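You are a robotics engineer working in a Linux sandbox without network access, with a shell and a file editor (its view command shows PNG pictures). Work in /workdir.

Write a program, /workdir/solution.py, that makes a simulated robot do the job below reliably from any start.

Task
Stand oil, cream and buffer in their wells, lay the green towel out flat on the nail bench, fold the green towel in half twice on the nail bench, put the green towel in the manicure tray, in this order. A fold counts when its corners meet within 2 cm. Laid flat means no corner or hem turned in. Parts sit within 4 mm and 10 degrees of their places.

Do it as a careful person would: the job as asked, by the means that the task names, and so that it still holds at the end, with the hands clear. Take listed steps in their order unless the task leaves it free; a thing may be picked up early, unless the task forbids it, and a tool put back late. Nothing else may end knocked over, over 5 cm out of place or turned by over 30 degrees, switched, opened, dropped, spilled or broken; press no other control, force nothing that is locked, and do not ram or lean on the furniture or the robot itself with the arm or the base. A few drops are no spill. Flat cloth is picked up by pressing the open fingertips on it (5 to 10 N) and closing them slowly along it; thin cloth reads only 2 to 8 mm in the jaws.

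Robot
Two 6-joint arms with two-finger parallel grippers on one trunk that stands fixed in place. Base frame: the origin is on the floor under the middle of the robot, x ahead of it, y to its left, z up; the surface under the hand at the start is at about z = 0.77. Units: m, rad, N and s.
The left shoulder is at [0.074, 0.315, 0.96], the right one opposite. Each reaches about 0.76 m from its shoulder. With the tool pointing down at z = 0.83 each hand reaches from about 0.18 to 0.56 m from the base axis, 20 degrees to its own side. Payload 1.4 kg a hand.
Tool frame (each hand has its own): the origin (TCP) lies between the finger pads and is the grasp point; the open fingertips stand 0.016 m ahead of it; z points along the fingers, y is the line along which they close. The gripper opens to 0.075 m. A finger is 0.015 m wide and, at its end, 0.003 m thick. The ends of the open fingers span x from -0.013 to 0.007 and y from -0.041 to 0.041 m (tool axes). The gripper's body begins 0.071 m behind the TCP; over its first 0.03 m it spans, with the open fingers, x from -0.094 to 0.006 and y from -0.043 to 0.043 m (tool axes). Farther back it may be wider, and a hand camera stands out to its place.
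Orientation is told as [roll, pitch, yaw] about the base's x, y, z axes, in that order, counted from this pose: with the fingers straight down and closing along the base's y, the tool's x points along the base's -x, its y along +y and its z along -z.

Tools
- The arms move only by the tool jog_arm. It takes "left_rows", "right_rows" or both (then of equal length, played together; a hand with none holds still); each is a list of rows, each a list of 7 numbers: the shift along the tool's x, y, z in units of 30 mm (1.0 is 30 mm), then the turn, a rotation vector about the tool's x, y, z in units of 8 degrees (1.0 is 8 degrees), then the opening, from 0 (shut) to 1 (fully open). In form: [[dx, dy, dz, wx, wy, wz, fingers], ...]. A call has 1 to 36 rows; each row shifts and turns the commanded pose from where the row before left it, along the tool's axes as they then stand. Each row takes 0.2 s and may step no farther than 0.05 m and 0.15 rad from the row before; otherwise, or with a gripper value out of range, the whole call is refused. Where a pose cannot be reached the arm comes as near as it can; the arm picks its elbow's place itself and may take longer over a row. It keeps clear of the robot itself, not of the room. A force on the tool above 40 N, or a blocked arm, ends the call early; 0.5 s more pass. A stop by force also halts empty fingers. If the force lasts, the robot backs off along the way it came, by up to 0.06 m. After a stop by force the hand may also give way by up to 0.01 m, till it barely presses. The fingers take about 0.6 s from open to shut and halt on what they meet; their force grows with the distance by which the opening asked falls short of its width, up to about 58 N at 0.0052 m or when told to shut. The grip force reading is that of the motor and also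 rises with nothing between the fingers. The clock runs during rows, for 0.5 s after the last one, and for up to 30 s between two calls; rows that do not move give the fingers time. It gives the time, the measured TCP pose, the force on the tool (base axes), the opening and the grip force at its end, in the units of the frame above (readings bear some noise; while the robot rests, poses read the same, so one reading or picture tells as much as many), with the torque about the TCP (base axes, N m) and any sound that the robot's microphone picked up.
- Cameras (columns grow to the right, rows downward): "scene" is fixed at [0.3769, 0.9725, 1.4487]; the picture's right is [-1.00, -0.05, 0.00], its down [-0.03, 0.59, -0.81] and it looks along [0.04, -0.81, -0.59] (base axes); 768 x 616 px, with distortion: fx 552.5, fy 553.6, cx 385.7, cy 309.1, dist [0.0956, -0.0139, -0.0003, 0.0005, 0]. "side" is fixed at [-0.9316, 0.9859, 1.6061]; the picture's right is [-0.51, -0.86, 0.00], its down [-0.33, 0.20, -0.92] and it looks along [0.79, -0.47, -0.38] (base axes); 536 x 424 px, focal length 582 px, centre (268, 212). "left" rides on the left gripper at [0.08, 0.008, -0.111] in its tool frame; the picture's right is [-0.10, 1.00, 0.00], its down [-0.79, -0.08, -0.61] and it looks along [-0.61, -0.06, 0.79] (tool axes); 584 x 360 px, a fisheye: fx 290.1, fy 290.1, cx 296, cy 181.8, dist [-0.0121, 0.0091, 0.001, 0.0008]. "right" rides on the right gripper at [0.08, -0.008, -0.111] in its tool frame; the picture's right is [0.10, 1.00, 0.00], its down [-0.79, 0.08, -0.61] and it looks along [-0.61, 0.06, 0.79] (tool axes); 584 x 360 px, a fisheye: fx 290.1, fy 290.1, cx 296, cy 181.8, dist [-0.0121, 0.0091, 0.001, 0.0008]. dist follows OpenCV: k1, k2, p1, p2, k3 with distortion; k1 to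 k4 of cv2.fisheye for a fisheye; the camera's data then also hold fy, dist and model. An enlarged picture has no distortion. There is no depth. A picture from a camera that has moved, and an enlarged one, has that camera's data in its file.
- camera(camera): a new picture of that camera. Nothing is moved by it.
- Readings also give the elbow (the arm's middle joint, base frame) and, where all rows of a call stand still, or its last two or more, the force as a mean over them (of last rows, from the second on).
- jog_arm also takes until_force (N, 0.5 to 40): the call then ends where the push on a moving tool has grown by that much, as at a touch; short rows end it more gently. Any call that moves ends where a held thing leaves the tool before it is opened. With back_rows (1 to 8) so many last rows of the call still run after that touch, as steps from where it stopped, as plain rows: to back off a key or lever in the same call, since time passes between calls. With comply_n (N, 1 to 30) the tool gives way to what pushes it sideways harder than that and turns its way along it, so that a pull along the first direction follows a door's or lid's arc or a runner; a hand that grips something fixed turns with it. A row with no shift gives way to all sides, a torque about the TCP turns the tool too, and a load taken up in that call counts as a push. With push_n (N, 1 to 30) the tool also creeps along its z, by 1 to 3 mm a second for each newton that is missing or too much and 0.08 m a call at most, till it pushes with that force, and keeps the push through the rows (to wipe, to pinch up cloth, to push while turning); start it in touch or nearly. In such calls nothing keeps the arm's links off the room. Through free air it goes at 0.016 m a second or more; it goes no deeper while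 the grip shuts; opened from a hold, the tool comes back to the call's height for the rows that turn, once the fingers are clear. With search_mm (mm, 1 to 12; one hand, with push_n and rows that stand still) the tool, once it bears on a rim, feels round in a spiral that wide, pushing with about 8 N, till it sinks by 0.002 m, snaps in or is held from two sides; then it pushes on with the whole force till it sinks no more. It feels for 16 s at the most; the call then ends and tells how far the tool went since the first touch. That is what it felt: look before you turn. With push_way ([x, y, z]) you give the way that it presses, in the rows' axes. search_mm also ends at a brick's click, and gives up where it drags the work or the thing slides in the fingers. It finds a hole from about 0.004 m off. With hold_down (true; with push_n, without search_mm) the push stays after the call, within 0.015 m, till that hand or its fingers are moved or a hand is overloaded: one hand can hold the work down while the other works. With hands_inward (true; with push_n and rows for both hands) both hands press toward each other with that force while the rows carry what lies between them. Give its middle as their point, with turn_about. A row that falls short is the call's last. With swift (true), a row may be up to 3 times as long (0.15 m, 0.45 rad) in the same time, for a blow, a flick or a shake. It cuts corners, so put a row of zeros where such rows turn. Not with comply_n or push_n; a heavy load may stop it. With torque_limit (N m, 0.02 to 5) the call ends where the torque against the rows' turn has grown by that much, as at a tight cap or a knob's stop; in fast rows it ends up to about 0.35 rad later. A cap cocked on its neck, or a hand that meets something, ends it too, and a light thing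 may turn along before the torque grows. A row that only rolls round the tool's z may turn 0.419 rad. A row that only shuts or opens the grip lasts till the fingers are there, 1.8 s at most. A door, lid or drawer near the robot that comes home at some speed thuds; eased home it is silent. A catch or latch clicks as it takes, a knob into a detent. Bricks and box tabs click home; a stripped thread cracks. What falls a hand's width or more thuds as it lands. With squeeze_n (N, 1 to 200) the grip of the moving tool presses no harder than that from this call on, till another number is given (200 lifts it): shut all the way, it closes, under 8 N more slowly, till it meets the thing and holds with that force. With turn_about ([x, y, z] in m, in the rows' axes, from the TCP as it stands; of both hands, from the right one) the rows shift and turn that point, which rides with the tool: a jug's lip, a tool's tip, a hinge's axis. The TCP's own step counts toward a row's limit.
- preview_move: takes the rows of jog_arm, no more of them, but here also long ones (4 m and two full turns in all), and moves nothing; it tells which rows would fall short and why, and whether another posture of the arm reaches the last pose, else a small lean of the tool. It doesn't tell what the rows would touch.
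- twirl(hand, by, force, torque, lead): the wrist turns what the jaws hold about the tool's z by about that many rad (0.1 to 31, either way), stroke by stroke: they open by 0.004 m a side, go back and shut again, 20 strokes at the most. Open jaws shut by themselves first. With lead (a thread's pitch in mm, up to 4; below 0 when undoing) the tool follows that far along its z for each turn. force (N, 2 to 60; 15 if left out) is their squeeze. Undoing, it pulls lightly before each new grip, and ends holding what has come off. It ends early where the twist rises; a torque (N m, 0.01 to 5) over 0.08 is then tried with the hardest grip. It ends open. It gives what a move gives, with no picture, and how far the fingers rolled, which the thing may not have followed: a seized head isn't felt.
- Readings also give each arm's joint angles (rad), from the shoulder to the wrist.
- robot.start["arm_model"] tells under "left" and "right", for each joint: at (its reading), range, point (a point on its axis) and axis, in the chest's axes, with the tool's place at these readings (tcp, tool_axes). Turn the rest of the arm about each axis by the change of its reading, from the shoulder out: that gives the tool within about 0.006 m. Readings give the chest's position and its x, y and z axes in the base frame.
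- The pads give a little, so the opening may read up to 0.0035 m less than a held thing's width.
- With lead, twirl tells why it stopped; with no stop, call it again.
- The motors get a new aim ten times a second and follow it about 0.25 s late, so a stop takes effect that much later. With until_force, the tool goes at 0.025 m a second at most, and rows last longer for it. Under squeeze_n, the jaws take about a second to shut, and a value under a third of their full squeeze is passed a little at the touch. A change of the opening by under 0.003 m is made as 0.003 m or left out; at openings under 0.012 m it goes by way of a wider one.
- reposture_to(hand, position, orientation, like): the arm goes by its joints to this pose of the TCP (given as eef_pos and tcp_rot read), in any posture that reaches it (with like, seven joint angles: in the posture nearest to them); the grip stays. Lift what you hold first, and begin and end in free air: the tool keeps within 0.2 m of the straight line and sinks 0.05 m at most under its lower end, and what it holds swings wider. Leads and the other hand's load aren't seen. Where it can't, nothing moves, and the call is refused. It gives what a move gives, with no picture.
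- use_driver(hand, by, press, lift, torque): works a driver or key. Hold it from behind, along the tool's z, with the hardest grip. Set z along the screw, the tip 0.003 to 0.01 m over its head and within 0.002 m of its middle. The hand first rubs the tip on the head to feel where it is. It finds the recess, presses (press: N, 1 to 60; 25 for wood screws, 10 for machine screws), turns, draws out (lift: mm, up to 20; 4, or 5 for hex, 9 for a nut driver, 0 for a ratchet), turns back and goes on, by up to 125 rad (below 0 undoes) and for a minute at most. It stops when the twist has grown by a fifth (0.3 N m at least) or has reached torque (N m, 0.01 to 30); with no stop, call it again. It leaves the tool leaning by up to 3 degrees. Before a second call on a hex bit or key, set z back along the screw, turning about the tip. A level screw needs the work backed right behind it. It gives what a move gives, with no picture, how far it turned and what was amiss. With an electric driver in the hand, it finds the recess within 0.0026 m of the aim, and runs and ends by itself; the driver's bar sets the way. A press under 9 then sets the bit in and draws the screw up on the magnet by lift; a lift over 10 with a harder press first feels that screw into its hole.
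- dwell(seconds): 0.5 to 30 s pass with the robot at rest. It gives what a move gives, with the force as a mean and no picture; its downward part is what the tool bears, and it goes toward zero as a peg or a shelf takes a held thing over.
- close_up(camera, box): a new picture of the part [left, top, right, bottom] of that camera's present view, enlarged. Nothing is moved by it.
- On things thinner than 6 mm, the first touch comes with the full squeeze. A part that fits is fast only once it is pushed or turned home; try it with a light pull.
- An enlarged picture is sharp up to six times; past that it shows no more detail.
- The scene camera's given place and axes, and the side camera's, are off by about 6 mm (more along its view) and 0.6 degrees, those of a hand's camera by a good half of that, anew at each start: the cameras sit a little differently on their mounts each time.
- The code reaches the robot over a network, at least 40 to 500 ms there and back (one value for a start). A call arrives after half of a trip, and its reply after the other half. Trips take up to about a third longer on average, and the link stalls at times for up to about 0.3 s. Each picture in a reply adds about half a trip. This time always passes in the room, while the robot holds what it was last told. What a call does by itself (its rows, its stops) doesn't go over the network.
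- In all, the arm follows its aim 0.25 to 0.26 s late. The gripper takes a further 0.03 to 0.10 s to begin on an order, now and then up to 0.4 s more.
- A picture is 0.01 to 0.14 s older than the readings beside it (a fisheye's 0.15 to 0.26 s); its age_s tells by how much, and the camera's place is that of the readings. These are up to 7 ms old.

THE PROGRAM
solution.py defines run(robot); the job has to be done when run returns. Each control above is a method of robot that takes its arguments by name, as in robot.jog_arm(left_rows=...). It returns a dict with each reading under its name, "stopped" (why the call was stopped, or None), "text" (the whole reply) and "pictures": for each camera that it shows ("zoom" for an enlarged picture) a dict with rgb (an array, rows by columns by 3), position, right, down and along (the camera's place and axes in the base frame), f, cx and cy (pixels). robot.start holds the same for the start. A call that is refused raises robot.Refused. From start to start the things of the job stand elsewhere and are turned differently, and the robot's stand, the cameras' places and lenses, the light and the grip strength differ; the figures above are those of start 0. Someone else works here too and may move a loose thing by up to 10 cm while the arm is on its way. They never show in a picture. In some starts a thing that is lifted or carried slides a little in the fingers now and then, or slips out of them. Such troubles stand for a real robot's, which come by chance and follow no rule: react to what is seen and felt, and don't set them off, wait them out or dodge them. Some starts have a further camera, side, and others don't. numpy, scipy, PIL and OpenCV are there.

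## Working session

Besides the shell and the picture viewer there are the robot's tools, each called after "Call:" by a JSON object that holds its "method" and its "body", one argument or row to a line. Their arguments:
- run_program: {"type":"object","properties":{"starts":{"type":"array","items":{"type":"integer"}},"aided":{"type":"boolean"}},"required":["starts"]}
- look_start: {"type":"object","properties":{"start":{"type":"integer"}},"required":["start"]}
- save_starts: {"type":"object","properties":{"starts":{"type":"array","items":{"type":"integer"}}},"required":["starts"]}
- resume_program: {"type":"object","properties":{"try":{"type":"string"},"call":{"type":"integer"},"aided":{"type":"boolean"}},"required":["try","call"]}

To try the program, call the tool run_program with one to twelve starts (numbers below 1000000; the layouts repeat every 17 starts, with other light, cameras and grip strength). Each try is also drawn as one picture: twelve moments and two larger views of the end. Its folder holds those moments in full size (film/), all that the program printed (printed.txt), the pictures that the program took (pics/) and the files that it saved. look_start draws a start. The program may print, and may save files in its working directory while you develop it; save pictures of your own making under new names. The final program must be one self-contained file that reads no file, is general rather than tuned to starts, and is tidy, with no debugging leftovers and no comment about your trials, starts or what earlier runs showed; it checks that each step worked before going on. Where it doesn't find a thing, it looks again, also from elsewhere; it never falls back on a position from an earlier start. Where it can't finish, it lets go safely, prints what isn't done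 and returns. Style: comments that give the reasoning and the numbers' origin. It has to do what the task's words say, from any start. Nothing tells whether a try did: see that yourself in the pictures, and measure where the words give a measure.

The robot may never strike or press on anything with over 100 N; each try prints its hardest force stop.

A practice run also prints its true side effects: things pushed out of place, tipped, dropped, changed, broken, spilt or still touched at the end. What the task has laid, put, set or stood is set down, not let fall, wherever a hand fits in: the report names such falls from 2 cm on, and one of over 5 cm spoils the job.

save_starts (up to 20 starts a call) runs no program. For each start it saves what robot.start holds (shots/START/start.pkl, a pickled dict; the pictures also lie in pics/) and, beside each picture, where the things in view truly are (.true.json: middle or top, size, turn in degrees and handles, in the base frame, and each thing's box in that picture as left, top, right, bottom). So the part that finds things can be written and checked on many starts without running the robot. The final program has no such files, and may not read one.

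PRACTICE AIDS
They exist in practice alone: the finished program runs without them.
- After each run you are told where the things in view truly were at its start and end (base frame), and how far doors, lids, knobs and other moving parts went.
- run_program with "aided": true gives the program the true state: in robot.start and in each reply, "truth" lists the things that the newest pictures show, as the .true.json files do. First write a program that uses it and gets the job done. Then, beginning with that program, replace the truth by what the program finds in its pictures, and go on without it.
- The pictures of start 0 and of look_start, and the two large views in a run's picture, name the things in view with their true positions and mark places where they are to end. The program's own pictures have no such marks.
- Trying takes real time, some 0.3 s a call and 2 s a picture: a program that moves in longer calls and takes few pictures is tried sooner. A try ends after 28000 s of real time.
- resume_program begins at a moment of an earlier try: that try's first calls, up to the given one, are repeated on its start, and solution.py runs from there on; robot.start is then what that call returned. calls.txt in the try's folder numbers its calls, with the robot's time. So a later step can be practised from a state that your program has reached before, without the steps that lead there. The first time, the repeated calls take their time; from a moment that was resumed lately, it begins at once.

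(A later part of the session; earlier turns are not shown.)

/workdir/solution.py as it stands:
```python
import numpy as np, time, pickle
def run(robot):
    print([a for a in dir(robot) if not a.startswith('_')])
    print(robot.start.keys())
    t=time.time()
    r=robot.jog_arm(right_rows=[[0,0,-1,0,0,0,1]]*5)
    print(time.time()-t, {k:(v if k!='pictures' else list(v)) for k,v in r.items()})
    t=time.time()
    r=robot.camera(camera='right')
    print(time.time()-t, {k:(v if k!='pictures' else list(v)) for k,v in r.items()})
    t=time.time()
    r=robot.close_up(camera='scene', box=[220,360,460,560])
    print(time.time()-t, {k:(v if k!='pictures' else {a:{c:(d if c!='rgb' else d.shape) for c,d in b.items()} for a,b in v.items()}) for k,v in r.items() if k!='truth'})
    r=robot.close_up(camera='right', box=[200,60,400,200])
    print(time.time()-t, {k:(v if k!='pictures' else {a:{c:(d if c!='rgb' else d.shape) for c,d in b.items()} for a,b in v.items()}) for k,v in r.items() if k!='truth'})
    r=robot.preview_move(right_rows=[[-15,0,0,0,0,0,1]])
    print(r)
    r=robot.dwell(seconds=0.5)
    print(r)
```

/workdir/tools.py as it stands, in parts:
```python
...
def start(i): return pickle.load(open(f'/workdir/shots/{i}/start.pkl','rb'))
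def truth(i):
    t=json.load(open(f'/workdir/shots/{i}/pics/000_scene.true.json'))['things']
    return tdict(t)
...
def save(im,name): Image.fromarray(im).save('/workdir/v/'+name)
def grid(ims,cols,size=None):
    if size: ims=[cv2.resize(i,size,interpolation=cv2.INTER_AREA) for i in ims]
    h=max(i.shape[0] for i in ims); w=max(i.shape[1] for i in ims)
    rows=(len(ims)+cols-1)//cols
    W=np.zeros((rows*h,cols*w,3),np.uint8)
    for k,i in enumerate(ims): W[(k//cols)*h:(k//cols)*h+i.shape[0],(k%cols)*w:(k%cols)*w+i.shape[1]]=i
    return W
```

```bash
cd /workdir
cat > src/x_lib.py <<'EOF'
import numpy as np, time, pickle, cv2
from scipy.spatial.transform import Rotation as Rot
np.set_printoptions(precision=4,suppress=True,linewidth=200)
DOWN=np.diag([-1.,1.,-1.])
def rot_of(rpy): return Rot.from_euler('xyz',rpy).as_matrix()@DOWN
def rpy_of(R): return Rot.from_matrix(R@DOWN).as_euler('xyz')
def aim(yaw=0,lean=0,roll=0):
    return rot_of([np.radians(roll),-np.radians(lean),np.radians(yaw)])
LOG=[]
class Bot:
    def __init__(s,robot):
        s.r=robot; s.last=robot.start; s.cmd={}; s.open={}
        for h in('left','right'):
            s.cmd[h]=s.pose(h); s.open[h]=min(1,s.last[h+'_opening']/0.075)
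    def pose(s,h): return np.array(s.last[h+'_eef_pos']),rot_of(s.last[h+'_tcp_rot'])
    def rows(s,h,p,R,n,op):
        p0,R0=s.cmd[h]; w=Rot.from_matrix(R0.T@R).as_rotvec()/n; d=(np.array(p)-p0)/n; rows=[]; Rk=R0
        for k in range(n):
            rows.append([*map(float,Rk.T@d/0.03),*map(float,np.degrees(w)/8),float(op)]); Rk=Rk@Rot.from_rotvec(w).as_matrix()
        return rows
    def go(s,step=0.03,settle=0,n=None,show=True,**kw):
        T={h:kw.pop(h) for h in('left','right') if h in kw}
        N=1
        for h,t in T.items():
            p,R=t[0],t[1]
            N=max(N,int(np.ceil(np.linalg.norm(np.array(p)-s.cmd[h][0])/step)),int(np.ceil(Rot.from_matrix(s.cmd[h][1].T@R).magnitude()/0.12)))
        if n: N=max(N,n)
        A={}
        for h,t in T.items():
            if len(t)>2: s.open[h]=t[2]
            A[h+'_rows']=s.rows(h,t[0],t[1],N,s.open[h])+[[0,0,0,0,0,0,float(s.open[h])]]*settle
            s.cmd[h]=(np.array(t[0],float),t[1])
        for k in range(0,N+settle,36):
            s.last=s.r.jog_arm(**{a:b[k:k+36] for a,b in A.items()},**kw)
            if s.last['stopped']: break
        for h in T: s.show(h,show)
        return s.last
    def show(s,h,show=True):
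        p,R=s.pose(h); L=s.last
        LOG.append(dict(kind='move',h=h,cmd=s.cmd[h],rep={k:v for k,v in L.items() if k!='pictures'}))
        extra=[k+':'+str(v) for k,v in L.items() if k.count(' ')>2 and 'allow a turn' not in k]
        if show: print('%.1f'%L['time'],h[0],'cmd',s.cmd[h][0],'err mm',np.round((p-s.cmd[h][0])*1000,1),'deg',np.round(np.degrees(Rot.from_matrix(R@s.cmd[h][1].T).as_rotvec()),1),'F',L[h+'_contact_force'],'op',L[h+'_opening'],L['stopped'] or '',*extra)
    def pic(s,cam,box=None):
        r=s.r.camera(camera=cam) if box is None else s.r.close_up(camera=cam,box=[int(b) for b in box])
        p=list(r['pictures'].values())[0]
        LOG.append(dict(kind='pic',cam=cam,box=box,pic={k:v for k,v in p.items() if k!='rgb'},rep={k:v for k,v in s.last.items() if k!='pictures'},truth=r.get('truth'),cmd=dict(s.cmd)))
        s.truth=r.get('truth')
        return p
    def true(s,name,src=None):
        for t in (src or s.last)['truth']:
            if t['name']==name and 'top' not in t: return t
def dump(): pickle.dump(LOG,open('log.pkl','wb'))
EOF
cat > src/x_arm.py <<'EOF'
def run(robot):
    b=Bot(robot)
    t=b.true('manicure tray'); c=np.array(t['centre'])
    b.go(left=([0.3,c[1],1.0],aim()))
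    for k in range(2): b.go(left=b.cmd['left'],settle=2)
    P=[([0.0,0,0.96],0,0),([0.04,0.06,0.93],0,0),([0.04,-0.08,0.93],20,0),([0.03,0,0.98],-30,10),([0.05,0,0.95],0,25),([0.0,0.05,0.96],45,10),([-0.0,-0.05,0.96],-60,0),([0.0,0,0.96],0,0),([-0.06,0,0.96],0,35),([0.02,0.1,1.02],-15,20),([0.02,-0.14,1.02],30,20),([0.0,0,0.96],0,0)]
    for d,yaw,lean in P:
        p=np.array([min(c[0],0.47)+d[0],c[1]+d[1],d[2]])
        b.go(left=(p,aim(yaw,lean)),settle=3)
        b.pic('left')
    p,R=b.cmd['left']
    for ax in range(3):
        for sgn in (1,1,1,1,1,1,-1,-1,-1,-1,-1,-1):
            p=p+np.eye(3)[ax]*sgn*0.002
            b.go(left=(p,R))
    dump()
EOF
cat src/x_lib.py src/x_arm.py > solution.py
```

```text
(no output)
```

Call:
{"method": "run_program", "body": {
  "starts": [0,2,4,8],
  "aided": true
}}

```text
start 0: the program ran to its end; ended at 69 s after 63 calls; force stops 0; side effects: none; picture: runs/004_start0/film.png
truly, at the start (base frame, m): manicure tray middle [0.47, 0.443, 0.781], turned 4.0 degrees; cuticle oil middle [0.549, 0.388, 0.817], turned 14.0 degrees; hand cream middle [0.403, 0.394, 0.799], turned -11.0 degrees; nail buffer middle [0.48, 0.368, 0.821], turned 16.0 degrees; green towel middle [0.426, -0.219, 0.792], its own corners [[0.457, -0.149, 0.773], [0.317, -0.203, 0.773], [0.344, -0.318, 0.773], [0.535, -0.262, 0.842]], 26% lying open; nail bench top [0.522, 0.065, 0.77], turned -90.0 degrees; manicure tray top [0.472, 0.413, 0.776], turned 4.0 degrees; dust extractor switch middle [0.531, -0.44, 0.799], turned to -18.0 degrees (shut -18.0, open 18.0); dust extractor drawer middle [0.611, -0.305, 0.789], slid to -0.0 (shut 0.0, open 0.16); dust filter middle [0.622, -0.305, 0.798], turned -90.0 degrees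; worn gel swatch middle [0.642, -0.305, 0.847], turned -90.0 degrees; pink t-shirt middle [0.459, -0.559, 0.803], its own corners (two of the hem, then the upper outer ends) [[0.45, -0.479, 0.771], [0.461, -0.55, 0.771], [0.359, -0.607, 0.771], [0.531, -0.503, 0.771]], the middle of its top edge [0.435, -0.644, 0.775], 20% lying open; dust extractor middle [0.642, -0.335, 0.807], turned -90.0 degrees; nail drill switch middle [0.654, -0.615, 0.87], slid to -0.0 (shut 0.0, open 0.012); nail drill middle [0.67, -0.615, 0.878], turned -90.0 degrees; nail drill dock middle [0.662, -0.615, 0.802], turned -90.0 degrees
truly, at the end (base frame, m): manicure tray middle [0.47, 0.443, 0.781], turned 4.0 degrees; cuticle oil middle [0.549, 0.388, 0.817], turned 14.0 degrees; hand cream middle [0.403, 0.394, 0.799], turned -11.0 degrees; nail buffer middle [0.48, 0.368, 0.821], turned 16.0 degrees; green towel middle [0.426, -0.219, 0.792], its own corners [[0.457, -0.149, 0.773], [0.317, -0.203, 0.773], [0.344, -0.318, 0.773], [0.535, -0.262, 0.842]], 26% lying open; nail bench top [0.522, 0.065, 0.77], turned -90.0 degrees; manicure tray top [0.472, 0.413, 0.776], turned 4.0 degrees; dust extractor switch middle [0.531, -0.44, 0.799], turned to -18.0 degrees (shut -18.0, open 18.0); dust extractor drawer middle [0.611, -0.305, 0.789], slid to -0.0 (shut 0.0, open 0.16); dust filter middle [0.622, -0.305, 0.798], turned -90.0 degrees; worn gel swatch middle [0.642, -0.305, 0.847], turned -90.0 degrees; pink t-shirt middle [0.459, -0.559, 0.803], its own corners (two of the hem, then the upper outer ends) [[0.45, -0.479, 0.771], [0.461, -0.55, 0.771], [0.359, -0.607, 0.771], [0.531, -0.503, 0.771]], the middle of its top edge [0.435, -0.644, 0.775], 20% lying open; dust extractor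 middle [0.642, -0.335, 0.807], turned -90.0 degrees; make-up mirror switch middle [0.642, 0.415, 0.811], turned to -18.0 degrees (shut -18.0, open 18.0); make-up mirror middle [0.682, 0.505, 0.995], turned -90.0 degrees; nail drill switch middle [0.654, -0.615, 0.87], slid to -0.0 (shut 0.0, open 0.012)
truly, parts that move: dust extractor switch turns from -18 (shut) to 18 (open) degrees: -18 at the start, -18 to -18 on the way, -18 at the end; dust extractor drawer slides from 0 (shut) to 160 (open) mm: -0 at the start, -0 to -0 on the way, -0 at the end; nail drill switch slides from 0 (shut) to 12 (open) mm: -0 at the start, -0 to -0 on the way, -0 at the end; make-up mirror switch turns from -18 (shut) to 18 (open) degrees: -18 at the start, -18 to -18 on the way, -18 at the end
.96 ] err mm [-62.8 -48.9  21.2] deg [0.5 0.9 0.7] F [8.2, 0.8, 3.2] op 0.075 
49.8 l cmd [0.47  0.447 0.96 ] err mm [-63.6 -48.3  21.2] deg [0.5 1.  0.6] F [2.4, -0.6, 0.2] op 0.075 
50.6 l cmd [0.47  0.449 0.96 ] err mm [-64.2 -48.7  21.4] deg [0.5 1.  0.6] F [3.3, -0.5, -0.2] op 0.075 
51.5 l cmd [0.47  0.451 0.96 ] err mm [-64.6 -48.9  21.2] deg [0.5 1.  0.6] F [2.6, -1.0, -0.5] op 0.075 
52.4 l cmd [0.47  0.453 0.96 ] err mm [-64.9 -49.6  21.2] deg [0.5 1.  0.6] F [-0.5, -0.8, -2.5] op 0.075 
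53.3 l cmd [0.47  0.455 0.96 ] err mm [-65.  -50.1  21.4] deg [0.5 0.9 0.6] F [2.1, -1.2, -0.4] op 0.075 
54.1 l cmd [0.47  0.453 0.96 ] err mm [-65.1 -48.3  21.5] deg [0.5 1.  0.5] F [0.8, -0.1, -0.4] op 0.075 
55.0 l cmd [0.47  0.451 0.96 ] err mm [-64.8 -46.6  21.5] deg [0.5 0.9 0.5] F [3.4, 0.4, 0.6] op 0.075 
55.9 l cmd [0.47  0.449 0.96 ] err mm [-64.2 -45.8  21.7] deg [0.5 0.9 0.4] F [6.3, 0.6, 1.3] op 0.075 
56.8 l cmd [0.47  0.447 0.96 ] err mm [-64.4 -44.2  21.7] deg [0.5 0.9 0.3] F [7.0, 1.7, 2.0] op 0.075 
57.6 l cmd [0.47  0.445 0.96 ] err mm [-64.3 -42.6  21.7] deg [0.5 0.9 0.3] F [7.4, 3.2, 2.2] op 0.075 
58.5 l cmd [0.47  0.443 0.96 ] err mm [-63.8 -42.4  21.7] deg [ 0.5  0.8 -0. ] F [7.9, 3.1, 2.6] op 0.075 
59.4 l cmd [0.47  0.443 0.962] err mm [-63.9 -42.9  19.8] deg [0.5 0.9 0.1] F [4.7, 2.3, 1.8] op 0.075 
60.2 l cmd [0.47  0.443 0.964] err mm [-64.  -43.5  17.9] deg [0.5 1.  0.1] F [2.9, 1.3, -1.0] op 0.075 
61.1 l cmd [0.47  0.443 0.966] err mm [-64.3 -43.6  16.1] deg [0.5 1.  0.1] F [-0.6, 1.0, -3.6] op 0.075 
62.0 l cmd [0.47  0.443 0.968] err mm [-64.7 -43.4  16. ] deg [0.5 1.  0.1] F [-1.7, 0.8, -5.0] op 0.075 
62.8 l cmd [0.47  0.443 0.97 ] err mm [-64.3 -43.6  17.2] deg [0.5 0.8 0.1] F [-2.8, 0.7, -4.7] op 0.075 
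63.7 l cmd [0.47  0.443 0.972] err mm [-64.7 -43.8  17.6] deg [0.5 0.8 0.1] F [-2.8, -0.5, -3.5] op 0.075 
64.6 l cmd [0.47  0.443 0.97 ] err mm [-64.7 -43.8  19.7] deg [0.5 0.8 0.1] F [2.6, 1.6, -0.4] op 0.075 
65.4 l cmd [0.47  0.443 0.968] err mm [-64.4 -43.8  21.7] deg [0.5 0.7 0.1] F [4.2, 2.0, 1.0] op 0.075 
66.3 l cmd [0.47  0.443 0.966] err mm [-64.1 -43.8  23.3] deg [ 0.5  0.6 -0. ] F [7.6, 2.4, 2.9] op 0.075 
67.2 l cmd [0.47  0.443 0.964] err mm [-63.7 -43.9  23.9] deg [0.5 0.7 0.1] F [8.3, 1.9, 3.6] op 0.075 
68.0 l cmd [0.47  0.443 0.962] err mm [-63.7 -44.   22.8] deg [0.5 0.8 0.1] F [9.2, 3.2, 2.8] op 0.075 
68.9 l cmd [0.47  0.443 0.96 ] err mm [-64.4 -44.1  21.9] deg [0.4 1.  0.1] F [9.1, 3.2, 3.9] op 0.075

start 2: the program ran to its end; ended at 85 s after 63 calls; force stops 0; side effects: none; picture: runs/004_start2/film.png
truly, at the start (base frame, m): manicure tray middle [0.467, 0.395, 0.781], turned -90.0 degrees; cuticle oil middle [0.407, 0.32, 0.817], turned -80.0 degrees; hand cream middle [0.422, 0.465, 0.799], turned -105.0 degrees; nail buffer middle [0.392, 0.39, 0.821], turned -78.0 degrees; green towel middle [0.424, -0.235, 0.8], its own corners [[0.449, -0.172, 0.773], [0.315, -0.236, 0.773], [0.334, -0.213, 0.816], [0.54, -0.27, 0.845]], 21% lying open; nail bench top [0.522, 0.065, 0.77], turned -90.0 degrees; manicure tray top [0.437, 0.395, 0.776], turned -90.0 degrees
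truly, at the end (base frame, m): manicure tray middle [0.467, 0.395, 0.781], turned -90.0 degrees; cuticle oil middle [0.407, 0.32, 0.817], turned -80.0 degrees; hand cream middle [0.422, 0.465, 0.799], turned -105.0 degrees; nail buffer middle [0.392, 0.39, 0.821], turned -78.0 degrees; green towel middle [0.424, -0.235, 0.8], its own corners [[0.449, -0.172, 0.773], [0.315, -0.236, 0.773], [0.334, -0.213, 0.816], [0.54, -0.27, 0.845]], 21% lying open; nail bench top [0.522, 0.065, 0.77], turned -90.0 degrees; manicure tray top [0.437, 0.395, 0.776], turned -90.0 degrees; make-up mirror switch middle [0.643, 0.415, 0.811], turned to -18.0 degrees (shut -18.0, open 18.0); make-up mirror middle [0.682, 0.505, 0.995], turned -90.0 degrees; remover dispenser middle [0.792, 0.245, 0.817], turned -90.0 degrees; make-up mirror plug middle [0.84, 0.425, 0.875], turned -90.0 degrees; make-up mirror cord middle [0.795, 0.457, 0.788]
truly, parts that move: make-up mirror switch turns from -18 (shut) to 18 (open) degrees: -18 at the start, -18 to -18 on the way, -18 at the end
 0.8 0.6] F [9.2, 0.5, 2.7] op 0.0749 
60.5 l cmd [0.467 0.399 0.96 ] err mm [-43.2 -47.1  14.9] deg [0.6 0.7 0.6] F [8.2, 0.7, 2.5] op 0.0749 
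61.6 l cmd [0.467 0.401 0.96 ] err mm [-43.8 -47.9  15.1] deg [0.6 0.7 0.6] F [9.1, 0.0, 2.4] op 0.0749 
62.7 l cmd [0.467 0.403 0.96 ] err mm [-43.8 -48.   15. ] deg [0.6 0.7 0.6] F [6.9, -0.1, 0.6] op 0.0749 
63.9 l cmd [0.467 0.405 0.96 ] err mm [-44.2 -48.   15.2] deg [0.6 0.7 0.6] F [6.0, -0.4, 1.4] op 0.0749 
64.9 l cmd [0.467 0.407 0.96 ] err mm [-44.3 -47.6  15.2] deg [0.6 0.7 0.6] F [6.1, -0.4, 1.1] op 0.0749 
66.0 l cmd [0.467 0.405 0.96 ] err mm [-44.3 -45.7  15.3] deg [0.6 0.7 0.5] F [4.7, -0.8, 1.0] op 0.0749 
67.1 l cmd [0.467 0.403 0.96 ] err mm [-44.4 -44.5  15.4] deg [0.6 0.7 0.4] F [6.4, 0.2, 1.6] op 0.0749 
68.3 l cmd [0.467 0.401 0.96 ] err mm [-44.1 -43.5  15.4] deg [0.6 0.7 0.3] F [7.5, 1.0, 2.6] op 0.0749 
69.4 l cmd [0.467 0.399 0.96 ] err mm [-44.  -42.   15.4] deg [0.6 0.7 0.3] F [9.0, 3.0, 2.2] op 0.0749 
70.5 l cmd [0.467 0.397 0.96 ] err mm [-44.1 -41.1  15.5] deg [0.6 0.7 0.1] F [8.4, 2.2, 1.3] op 0.0749 
71.6 l cmd [0.467 0.395 0.96 ] err mm [-43.8 -41.5  15.5] deg [ 0.6  0.7 -0. ] F [5.5, 1.7, 1.0] op 0.0749 
72.7 l cmd [0.467 0.395 0.962] err mm [-44.1 -41.7  13.6] deg [ 0.5  0.8 -0. ] F [2.9, 1.6, -0.5] op 0.0749 
73.8 l cmd [0.467 0.395 0.964] err mm [-44.4 -41.8  12. ] deg [ 0.5  0.9 -0. ] F [0.8, 1.1, -3.0] op 0.0749 
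74.9 l cmd [0.467 0.395 0.966] err mm [-45.5 -42.8  11.1] deg [ 0.5  1.1 -0. ] F [-2.4, 0.8, -4.1] op 0.0749 
76.0 l cmd [0.467 0.395 0.968] err mm [-45.6 -42.9  11.2] deg [0.5 1.  0.1] F [-2.3, 0.1, -3.0] op 0.0749 
77.1 l cmd [0.467 0.395 0.97 ] err mm [-45.7 -43.   11.7] deg [0.5 1.  0.1] F [-2.6, 0.1, -4.1] op 0.0749 
78.2 l cmd [0.467 0.395 0.972] err mm [-45.3 -42.7  11.7] deg [0.5 0.8 0.1] F [-2.5, 1.0, -4.1] op 0.0749 
79.3 l cmd [0.467 0.395 0.97 ] err mm [-45.2 -42.8  13.8] deg [ 0.5  0.8 -0. ] F [-0.7, 1.4, -2.1] op 0.0749 
80.4 l cmd [0.467 0.395 0.968] err mm [-44.9 -42.8  15.8] deg [ 0.5  0.7 -0. ] F [5.0, 1.3, 1.1] op 0.0749 
81.5 l cmd [0.467 0.395 0.966] err mm [-44.8 -43.1  17.9] deg [ 0.6  0.6 -0. ] F [5.6, 0.6, 2.3] op 0.0749 
82.6 l cmd [0.467 0.395 0.964] err mm [-44.2 -43.   17.9] deg [ 0.6  0.5 -0. ] F [7.9, 1.6, 2.2] op 0.0749 
83.7 l cmd [0.467 0.395 0.962] err mm [-43.9 -43.1  17.8] deg [ 0.6  0.6 -0. ] F [9.2, 1.3, 3.7] op 0.0749 
84.8 l cmd [0.467 0.395 0.96 ] err mm [-43.7 -42.9  17.4] deg [ 0.6  0.6 -0. ] F [8.4, 1.5, 3.2] op 0.0749

start 4: the program ran to its end; ended at 81 s after 63 calls; force stops 0; side effects: none; picture: runs/004_start4/film.png
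truly, at the start (base frame, m): manicure tray middle [0.468, 0.244, 0.781], turned -87.0 degrees; cuticle oil middle [0.411, 0.166, 0.817], turned -77.0 degrees; hand cream middle [0.419, 0.312, 0.799], turned -102.0 degrees; nail buffer middle [0.393, 0.236, 0.821], turned -75.0 degrees; green towel middle [0.393, -0.366, 0.794], its own corners [[0.399, -0.297, 0.773], [0.266, -0.38, 0.754], [0.297, -0.379, 0.824], [0.542, -0.332, 0.798]], 25% lying open; nail bench top [0.522, -0.085, 0.77], turned -90.0 degrees; manicure tray top [0.438, 0.243, 0.776], turned -87.0 degrees
truly, at the end (base frame, m): manicure tray middle [0.468, 0.244, 0.781], turned -87.0 degrees; cuticle oil middle [0.411, 0.166, 0.817], turned -77.0 degrees; hand cream middle [0.419, 0.312, 0.799], turned -102.0 degrees; nail buffer middle [0.393, 0.236, 0.821], turned -75.0 degrees; green towel middle [0.393, -0.366, 0.794], its own corners [[0.399, -0.297, 0.773], [0.266, -0.38, 0.754], [0.297, -0.379, 0.824], [0.542, -0.332, 0.798]], 25% lying open; nail bench top [0.522, -0.085, 0.77], turned -90.0 degrees; manicure tray top [0.438, 0.243, 0.776], turned -87.0 degrees; make-up mirror middle [0.682, 0.355, 0.995], turned -90.0 degrees; make-up mirror switch middle [0.643, 0.265, 0.811], turned to -18.0 degrees (shut -18.0, open 18.0); make-up mirror cord middle [0.795, 0.307, 0.788]; make-up mirror plug middle [0.84, 0.275, 0.875], turned -90.0 degrees; remover dispenser middle [0.792, 0.095, 0.817], turned -90.0 degrees; wax pot middle [0.432, 0.69, 0.804], turned -90.0 degrees
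truly, parts that move: make-up mirror switch turns from -18 (shut) to 18 (open) degrees: -18 at the start, -18 to -18 on the way, -18 at the end; wax heater dial turns from 0 (shut) to 180 (open) degrees: 0 at the start, 0 to 0 on the way, 0 at the end
 err mm [-4.7 60.8  4.6] deg [  0.8  -2.  -13.1] F [4.2, -0.2, -0.5] op 0.075 
59.7 l cmd [0.468 0.252 0.96 ] err mm [-5.1 61.4  4.6] deg [  0.8  -2.  -13.1] F [0.0, -0.8, -1.7] op 0.075 
60.8 l cmd [0.468 0.254 0.96 ] err mm [-5.  61.2  4.7] deg [  0.8  -2.  -13.1] F [-1.3, -0.8, -2.4] op 0.075 
61.9 l cmd [0.468 0.256 0.96 ] err mm [-5.1 61.5  4.8] deg [  0.8  -2.  -13.1] F [-1.1, -0.5, -1.9] op 0.075 
62.9 l cmd [0.468 0.254 0.96 ] err mm [-5.  63.1  4.9] deg [  0.8  -2.  -13.2] F [-0.7, 0.2, -2.9] op 0.075 
64.0 l cmd [0.468 0.252 0.96 ] err mm [-4.8 64.7  4.8] deg [  0.8  -2.  -13.3] F [-1.3, -0.4, -3.4] op 0.075 
65.0 l cmd [0.468 0.25  0.96 ] err mm [-4.8 65.5  5.3] deg [  0.8  -2.1 -13.4] F [0.4, 1.1, -2.2] op 0.075 
66.0 l cmd [0.468 0.248 0.96 ] err mm [-4.6 66.7  5.3] deg [  0.8  -2.1 -13.4] F [3.0, 0.6, -1.1] op 0.075 
67.1 l cmd [0.468 0.246 0.96 ] err mm [-4.3 67.1  5.5] deg [  0.7  -2.1 -13.6] F [4.8, 1.6, 0.2] op 0.075 
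68.1 l cmd [0.468 0.244 0.96 ] err mm [-4.5 66.9  6. ] deg [  0.7  -2.1 -13.6] F [8.8, 0.4, 1.5] op 0.075 
69.1 l cmd [0.468 0.244 0.962] err mm [-4.6 66.6  4. ] deg [  0.7  -2.1 -13.6] F [4.7, 0.5, 0.1] op 0.075 
70.1 l cmd [0.468 0.244 0.964] err mm [-4.8 66.5  2. ] deg [  0.7  -2.1 -13.6] F [-0.2, 0.7, -2.9] op 0.075 
71.2 l cmd [0.468 0.244 0.966] err mm [-4.7 66.6  0.3] deg [  0.7  -2.2 -13.6] F [-2.5, 0.8, -4.8] op 0.075 
72.2 l cmd [0.468 0.244 0.968] err mm [-4.9 66.5 -1.8] deg [  0.7  -2.2 -13.6] F [-2.2, 0.7, -4.5] op 0.075 
73.3 l cmd [0.468 0.244 0.97 ] err mm [-2.6 66.5 -1.5] deg [  0.8  -2.8 -13.6] F [-0.3, 0.2, -5.5] op 0.075 
74.3 l cmd [0.468 0.244 0.972] err mm [-2.6 66.3 -3.3] deg [  0.8  -2.8 -13.4] F [1.2, 0.0, -3.5] op 0.075  left hand out of reach, approached as far as the arm can:row 1 (row 1: joint 4 at its end (1 is at the shoulder); short by 0.004 m and 0.0 rad)
75.4 l cmd [0.468 0.244 0.97 ] err mm [-2.4 66.2 -1.2] deg [  0.8  -2.8 -13.4] F [5.2, 1.1, -1.0] op 0.075 
76.4 l cmd [0.468 0.244 0.968] err mm [-2.3 66.2  0.9] deg [  0.8  -2.9 -13.4] F [9.9, 0.3, 2.3] op 0.075 
77.5 l cmd [0.468 0.244 0.966] err mm [-4.1 66.1  1.8] deg [  0.7  -2.5 -13.4] F [10.0, 0.6, 2.2] op 0.075 
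78.5 l cmd [0.468 0.244 0.964] err mm [-6. 66.  2.] deg [  0.7  -2.  -13.4] F [10.7, -0.5, 3.0] op 0.075 
79.5 l cmd [0.468 0.244 0.962] err mm [-8.4 65.9  2.3] deg [  0.6  -1.4 -13.4] F [11.2, 0.5, 2.3] op 0.075 
80.6 l cmd [0.468 0.244 0.96 ] err mm [-11.8  66.    2.3] deg [  0.5  -0.7 -13.3] F [11.0, 0.3, 2.5] op 0.075

start 8: the program ran to its end; ended at 70 s after 63 calls; force stops 0; side effects: none; picture: runs/004_start8/film.png
truly, at the start (base frame, m): manicure tray middle [0.462, 0.344, 0.781], turned 88.0 degrees; cuticle oil middle [0.524, 0.417, 0.817], turned 98.0 degrees; hand cream middle [0.505, 0.272, 0.799], turned 73.0 degrees; nail buffer middle [0.537, 0.346, 0.821], turned 100.0 degrees; green towel middle [0.422, -0.375, 0.795], its own corners [[0.463, -0.313, 0.773], [0.317, -0.35, 0.773], [0.337, -0.325, 0.809], [0.53, -0.469, 0.796]], 23% lying open; nail bench top [0.522, -0.035, 0.77], turned -90.0 degrees; manicure tray top [0.492, 0.343, 0.776], turned 88.0 degrees; wax pot middle [0.432, 0.74, 0.804], turned -90.0 degrees; make-up mirror middle [0.682, 0.405, 0.995], turned -90.0 degrees
truly, at the end (base frame, m): manicure tray middle [0.462, 0.344, 0.781], turned 88.0 degrees; cuticle oil middle [0.524, 0.417, 0.817], turned 98.0 degrees; hand cream middle [0.505, 0.272, 0.799], turned 73.0 degrees; nail buffer middle [0.537, 0.346, 0.821], turned 100.0 degrees; green towel middle [0.422, -0.375, 0.795], its own corners [[0.463, -0.313, 0.773], [0.317, -0.35, 0.773], [0.337, -0.325, 0.809], [0.53, -0.469, 0.796]], 23% lying open; nail bench top [0.522, -0.035, 0.77], turned -90.0 degrees; manicure tray top [0.492, 0.343, 0.776], turned 88.0 degrees; make-up mirror middle [0.682, 0.405, 0.995], turned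 -90.0 degrees; make-up mirror switch middle [0.643, 0.315, 0.811], turned to -18.0 degrees (shut -18.0, open 18.0); make-up mirror cord middle [0.795, 0.357, 0.788]; make-up mirror plug middle [0.84, 0.325, 0.875], turned -90.0 degrees; remover dispenser middle [0.792, 0.145, 0.817], turned -90.0 degrees
truly, parts that move: make-up mirror switch turns from -18 (shut) to 18 (open) degrees: -18 at the start, -18 to -18 on the way, -18 at the end
7.4 -41.3  11.7] deg [0.7 1.  0.6] F [10.5, -1.0, 3.1] op 0.0749 
50.9 l cmd [0.462 0.348 0.96 ] err mm [-28.  -40.7  11.4] deg [0.7 1.1 0.6] F [10.1, -0.4, 3.6] op 0.0749 
51.7 l cmd [0.462 0.35  0.96 ] err mm [-27.8 -40.9  11.4] deg [0.6 1.1 0.6] F [8.7, -1.5, 3.0] op 0.0749 
52.6 l cmd [0.462 0.352 0.96 ] err mm [-28.2 -41.   11.4] deg [0.6 1.1 0.6] F [9.4, 0.2, 3.3] op 0.0749 
53.5 l cmd [0.462 0.354 0.96 ] err mm [-27.7 -41.5  11.1] deg [0.6 1.1 0.6] F [11.2, -0.9, 3.4] op 0.0749 
54.3 l cmd [0.462 0.356 0.96 ] err mm [-27.7 -41.   11.1] deg [0.6 1.1 0.6] F [9.4, -0.8, 2.8] op 0.0749 
55.2 l cmd [0.462 0.354 0.96 ] err mm [-27.7 -39.   11.1] deg [0.6 1.1 0.6] F [7.8, -0.1, 2.5] op 0.0749 
56.0 l cmd [0.462 0.352 0.96 ] err mm [-27.9 -37.9  11.3] deg [0.6 1.  0.4] F [9.5, 0.9, 2.2] op 0.0749 
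56.9 l cmd [0.462 0.35  0.96 ] err mm [-27.8 -36.7  11.2] deg [0.6 1.1 0.3] F [7.0, 1.0, 1.8] op 0.0749 
57.8 l cmd [0.462 0.348 0.96 ] err mm [-28.1 -35.8  11.1] deg [0.6 1.  0.2] F [9.2, 0.3, 2.6] op 0.0749 
58.7 l cmd [0.462 0.346 0.96 ] err mm [-27.7 -35.7  11.2] deg [0.6 1.  0.1] F [8.3, 1.0, 2.6] op 0.0749 
59.5 l cmd [0.462 0.344 0.96 ] err mm [-27.9 -35.6  11.1] deg [0.6 1.  0.1] F [8.1, 0.9, 0.8] op 0.0749 
60.4 l cmd [0.462 0.344 0.962] err mm [-27.9 -36.3   9.4] deg [0.6 1.1 0.1] F [6.2, 1.5, 0.5] op 0.0749 
61.3 l cmd [0.462 0.344 0.964] err mm [-28.1 -36.6   7.5] deg [0.6 1.1 0.1] F [1.9, 0.6, -1.6] op 0.0749 
62.1 l cmd [0.462 0.344 0.966] err mm [-28.9 -36.4   5.8] deg [0.6 1.3 0.1] F [-1.3, 0.6, -4.9] op 0.0749 
63.0 l cmd [0.462 0.344 0.968] err mm [-28.6 -36.4   6.1] deg [0.6 1.1 0.1] F [-3.1, 1.0, -4.6] op 0.0749 
63.9 l cmd [0.462 0.344 0.97 ] err mm [-28.  -36.6   7.8] deg [0.6 0.7 0.1] F [-2.0, 1.4, -3.5] op 0.0749 
64.7 l cmd [0.462 0.344 0.972] err mm [-28.7 -36.4   6.9] deg [0.6 1.  0.1] F [-2.0, 1.2, -4.1] op 0.0749 
65.6 l cmd [0.462 0.344 0.97 ] err mm [-28.8 -36.4   9.1] deg [0.6 1.  0.1] F [-0.8, 0.7, -3.0] op 0.0749 
66.5 l cmd [0.462 0.344 0.968] err mm [-28.6 -36.4  11.1] deg [0.6 0.9 0.1] F [1.3, 0.8, -1.7] op 0.0749 
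67.3 l cmd [0.462 0.344 0.966] err mm [-28.5 -36.5  13.1] deg [0.6 0.9 0.1] F [6.8, 1.2, 2.3] op 0.0749 
68.2 l cmd [0.462 0.344 0.964] err mm [-28.3 -36.6  13.5] deg [0.6 0.8 0.1] F [8.9, 0.6, 2.0] op 0.0749 
69.0 l cmd [0.462 0.344 0.962] err mm [-27.8 -36.9  14.5] deg [0.6 0.8 0.1] F [9.2, 1.0, 3.1] op 0.0749 
69.9 l cmd [0.462 0.344 0.96 ] err mm [-27.8 -36.8  13. ] deg [0.6 0.9 0.1] F [9.7, 0.7, 2.5] op 0.0749
```

```bash
cd /workdir; ls runs/004_start0; head -17 runs/004_start0/printed.txt | cut -c1-260; head -17 runs/004_start4/printed.txt | cut -c1-260; python3 - <<'EOF'
from tools import *
ims=[np.array(Image.open(f)) for f in sorted(glob.glob('runs/004_start2/pics/*_left.png'))[1:]]
save(grid(ims,3),'g.png')
EOF
```

```text
calls.txt
film
film.png
log.pkl
pics
printed.txt
solution.py
1.5 l cmd [0.3   0.443 1.   ] err mm [-7.3  0.1 -0.8] deg [-0.2  0.7 -1.3] F [-5.2, -2.7, -3.9] op 0.075 
2.7 l cmd [0.3   0.443 1.   ] err mm [-6.  -1.2 -0.5] deg [-0.1  0.5 -0.2] F [-7.0, -3.9, -3.6] op 0.075 
4.0 l cmd [0.3   0.443 1.   ] err mm [-5.9 -1.2 -0.4] deg [-0.1  0.5 -0.2] F [-6.1, -2.7, -4.0] op 0.075 
5.9 l cmd [0.47  0.443 0.96 ] err mm [-31.5   2.7   8.4] deg [ 0.5 -1.1 -0.2] F [-10.3, -3.5, -5.1] op 0.075  left hand out of reach, approached as far as the arm can:row 6 (row 6: joint 4 at its end (1 is at the shoulder); short by 0.03 m and 0.0 rad)
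7.0 l cmd [0.51  0.503 0.93 ] err mm [-58.6 -49.7  30.4] deg [ 0.8 -2.   0.1] F [-8.5, -2.8, -3.8] op 0.075  left hand out of reach, approached as far as the arm can:row 1 (row 1: joint 4 at its end (1 is at the shoulder); short by 0.009 m and 0.0 rad)
9.5 l cmd [0.51  0.363 0.93 ] err mm [-61.7 -45.9  19.6] deg [-0.1  1.1 -0.7] F [10.0, 1.9, 2.3] op 0.075 
12.6 l cmd [0.5   0.443 0.98 ] err mm [-59.9 -47.9  19.4] deg [0.7 0.4 0.6] F [6.4, 0.7, 1.8] op 0.075 
15.1 l cmd [0.52  0.443 0.95 ] err mm [-61.8 -50.7  22.4] deg [-0.3  0.6 -1.4] F [8.3, 2.1, 3.0] op 0.075 
18.1 l cmd [0.47  0.493 0.96 ] err mm [-63.7 -52.2  28.7] deg [-0.  -1.3 -1. ] F [-8.6, -3.3, -4.9] op 0.075 
22.8 l cmd [0.47  0.393 0.96 ] err mm [-60.1 -43.8  24.2] deg [ 0.6 -0.4  1.2] F [3.3, 0.4, 1.9] op 0.075 
26.1 l cmd [0.47  0.443 0.96 ] err mm [-64.1 -47.9  27.9] deg [ 0.9 -1.  -0.6] F [-4.1, -1.2, -1.8] op 0.075 
28.8 l cmd [0.41  0.443 0.96 ] err mm [-63.7 -49.   26.3] deg [0.2 0.4 0.7] F [5.3, 0.6, 4.2] op 0.075 
31.3 l cmd [0.49  0.543 1.02 ] err mm [-64.7 -48.4  30.9] deg [ 0.8 -1.3  0.5] F [-8.8, -6.9, -7.6] op 0.075 
34.6 l cmd [0.49  0.303 1.02 ] err mm [-64.7 -48.   25.1] deg [-0.2 -0.8 -0.7] F [-5.8, 1.4, -5.7] op 0.075 
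37.4 l cmd [0.47  0.443 0.96 ] err mm [-65.3 -48.   29.6] deg [ 1.  -1.   0.8] F [-8.6, -2.3, -4.1] op 0.075 
38.5 l cmd [0.472 0.443 0.96 ] err mm [-66.2 -47.6  30.6] deg [ 1.  -1.2  0.8] F [-9.7, -3.5, -5.2] op 0.075 
39.3 l cmd [0.474 0.443 0.96 ] err mm [-66.4 -47.6  30. ] deg [ 1.  -1.1  0.8] F [-8.9, -2.3, -4.3] op 0.075 
2.2 l cmd [0.3   0.244 1.   ] err mm [-0.2 -4.3 -0.6] deg [0.1 1.2 1.5] F [6.2, -2.1, 2.7] op 0.075 
3.6 l cmd [0.3   0.244 1.   ] err mm [ 0.3 -2.1 -0.5] deg [0.1 1.  0.4] F [6.0, -1.5, 2.9] op 0.075 
5.0 l cmd [0.3   0.244 1.   ] err mm [ 0.2 -2.  -0.5] deg [0.1 1.1 0.4] F [5.7, -1.6, 3.4] op 0.075 
7.7 l cmd [0.468 0.244 0.96 ] err mm [18.3 -4.3 -1.3] deg [-0.8 -5.3  0.2] F [-8.2, 0.7, -3.7] op 0.075 
9.4 l cmd [0.508 0.304 0.93 ] err mm [ -8.7 -41.   19.1] deg [-0.5 -5.8  0.9] F [-11.7, 0.9, -6.0] op 0.075  left hand out of reach, approached as far as the arm can:row 2 (row 2: joint 4 at its end (1 is at the shoulder); short by 0.026 m and 0.0 rad)
11.1 l cmd [0.508 0.164 0.93 ] err mm [-10.8  52.3  20.4] deg [ -0.3  -6.4 -15.1] F [-11.3, 1.3, -4.5] op 0.075  left hand out of reach, approached as far as the arm can:row 2 (row 2: joint 4 at its end (1 is at the shoulder); short by 0.01 m and 0.017 rad)
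14.6 l cmd [0.498 0.244 0.98 ] err mm [-4.9 55.   8.5] deg [  0.5  -0.9 -12.6] F [9.4, -0.6, 3.7] op 0.075 
17.6 l cmd [0.518 0.244 0.95 ] err mm [-13.   46.4   8.6] deg [ -0.7   0.6 -14.4] F [9.7, -0.3, 2.4] op 0.075 
20.9 l cmd [0.468 0.294 0.96 ] err mm [-1.2 56.8 20. ] deg [ -0.5  -1.5 -14. ] F [-10.2, -1.6, -3.5] op 0.075 
26.0 l cmd [0.468 0.194 0.96 ] err mm [-18.8  64.2   8.8] deg [  0.4  -0.5 -12.5] F [9.4, -1.3, 2.6] op 0.075 
29.8 l cmd [0.468 0.244 0.96 ] err mm [-1.1 61.7 18. ] deg [  0.9  -4.6 -14. ] F [-12.4, 0.3, -6.3] op 0.075 
32.9 l cmd [0.408 0.244 0.96 ] err mm [-9.8 75.3 12.8] deg [  0.    0.4 -12.5] F [5.5, -0.1, 2.9] op 0.075 
35.8 l cmd [0.488 0.344 1.02 ] err mm [24.5 56.5 19.2] deg [  1.5  -4.6 -12.6] F [-10.7, -3.0, -9.0] op 0.075 
39.3 l cmd [0.488 0.104 1.02 ] err mm [-46.   59.8  15.8] deg [ -0.7  -1.  -14. ] F [-6.6, 2.9, -5.5] op 0.075 
42.5 l cmd [0.468 0.244 0.96 ] err mm [-0.7 63.6 15.8] deg [  1.1  -4.3 -12.7] F [-10.0, 0.4, -5.4] op 0.075 
44.0 l cmd [0.47  0.244 0.96 ] err mm [-0.4 63.2 17.6] deg [  1.2  -4.9 -12.8] F [-12.4, -1.0, -6.9] op 0.075 
45.0 l cmd [0.472 0.244 0.96 ] err mm [ 0.4 62.8 17.2] deg [  1.2  -5.3 -12.8] F [-13.2, -0.2, -7.0] op 0.075 
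```

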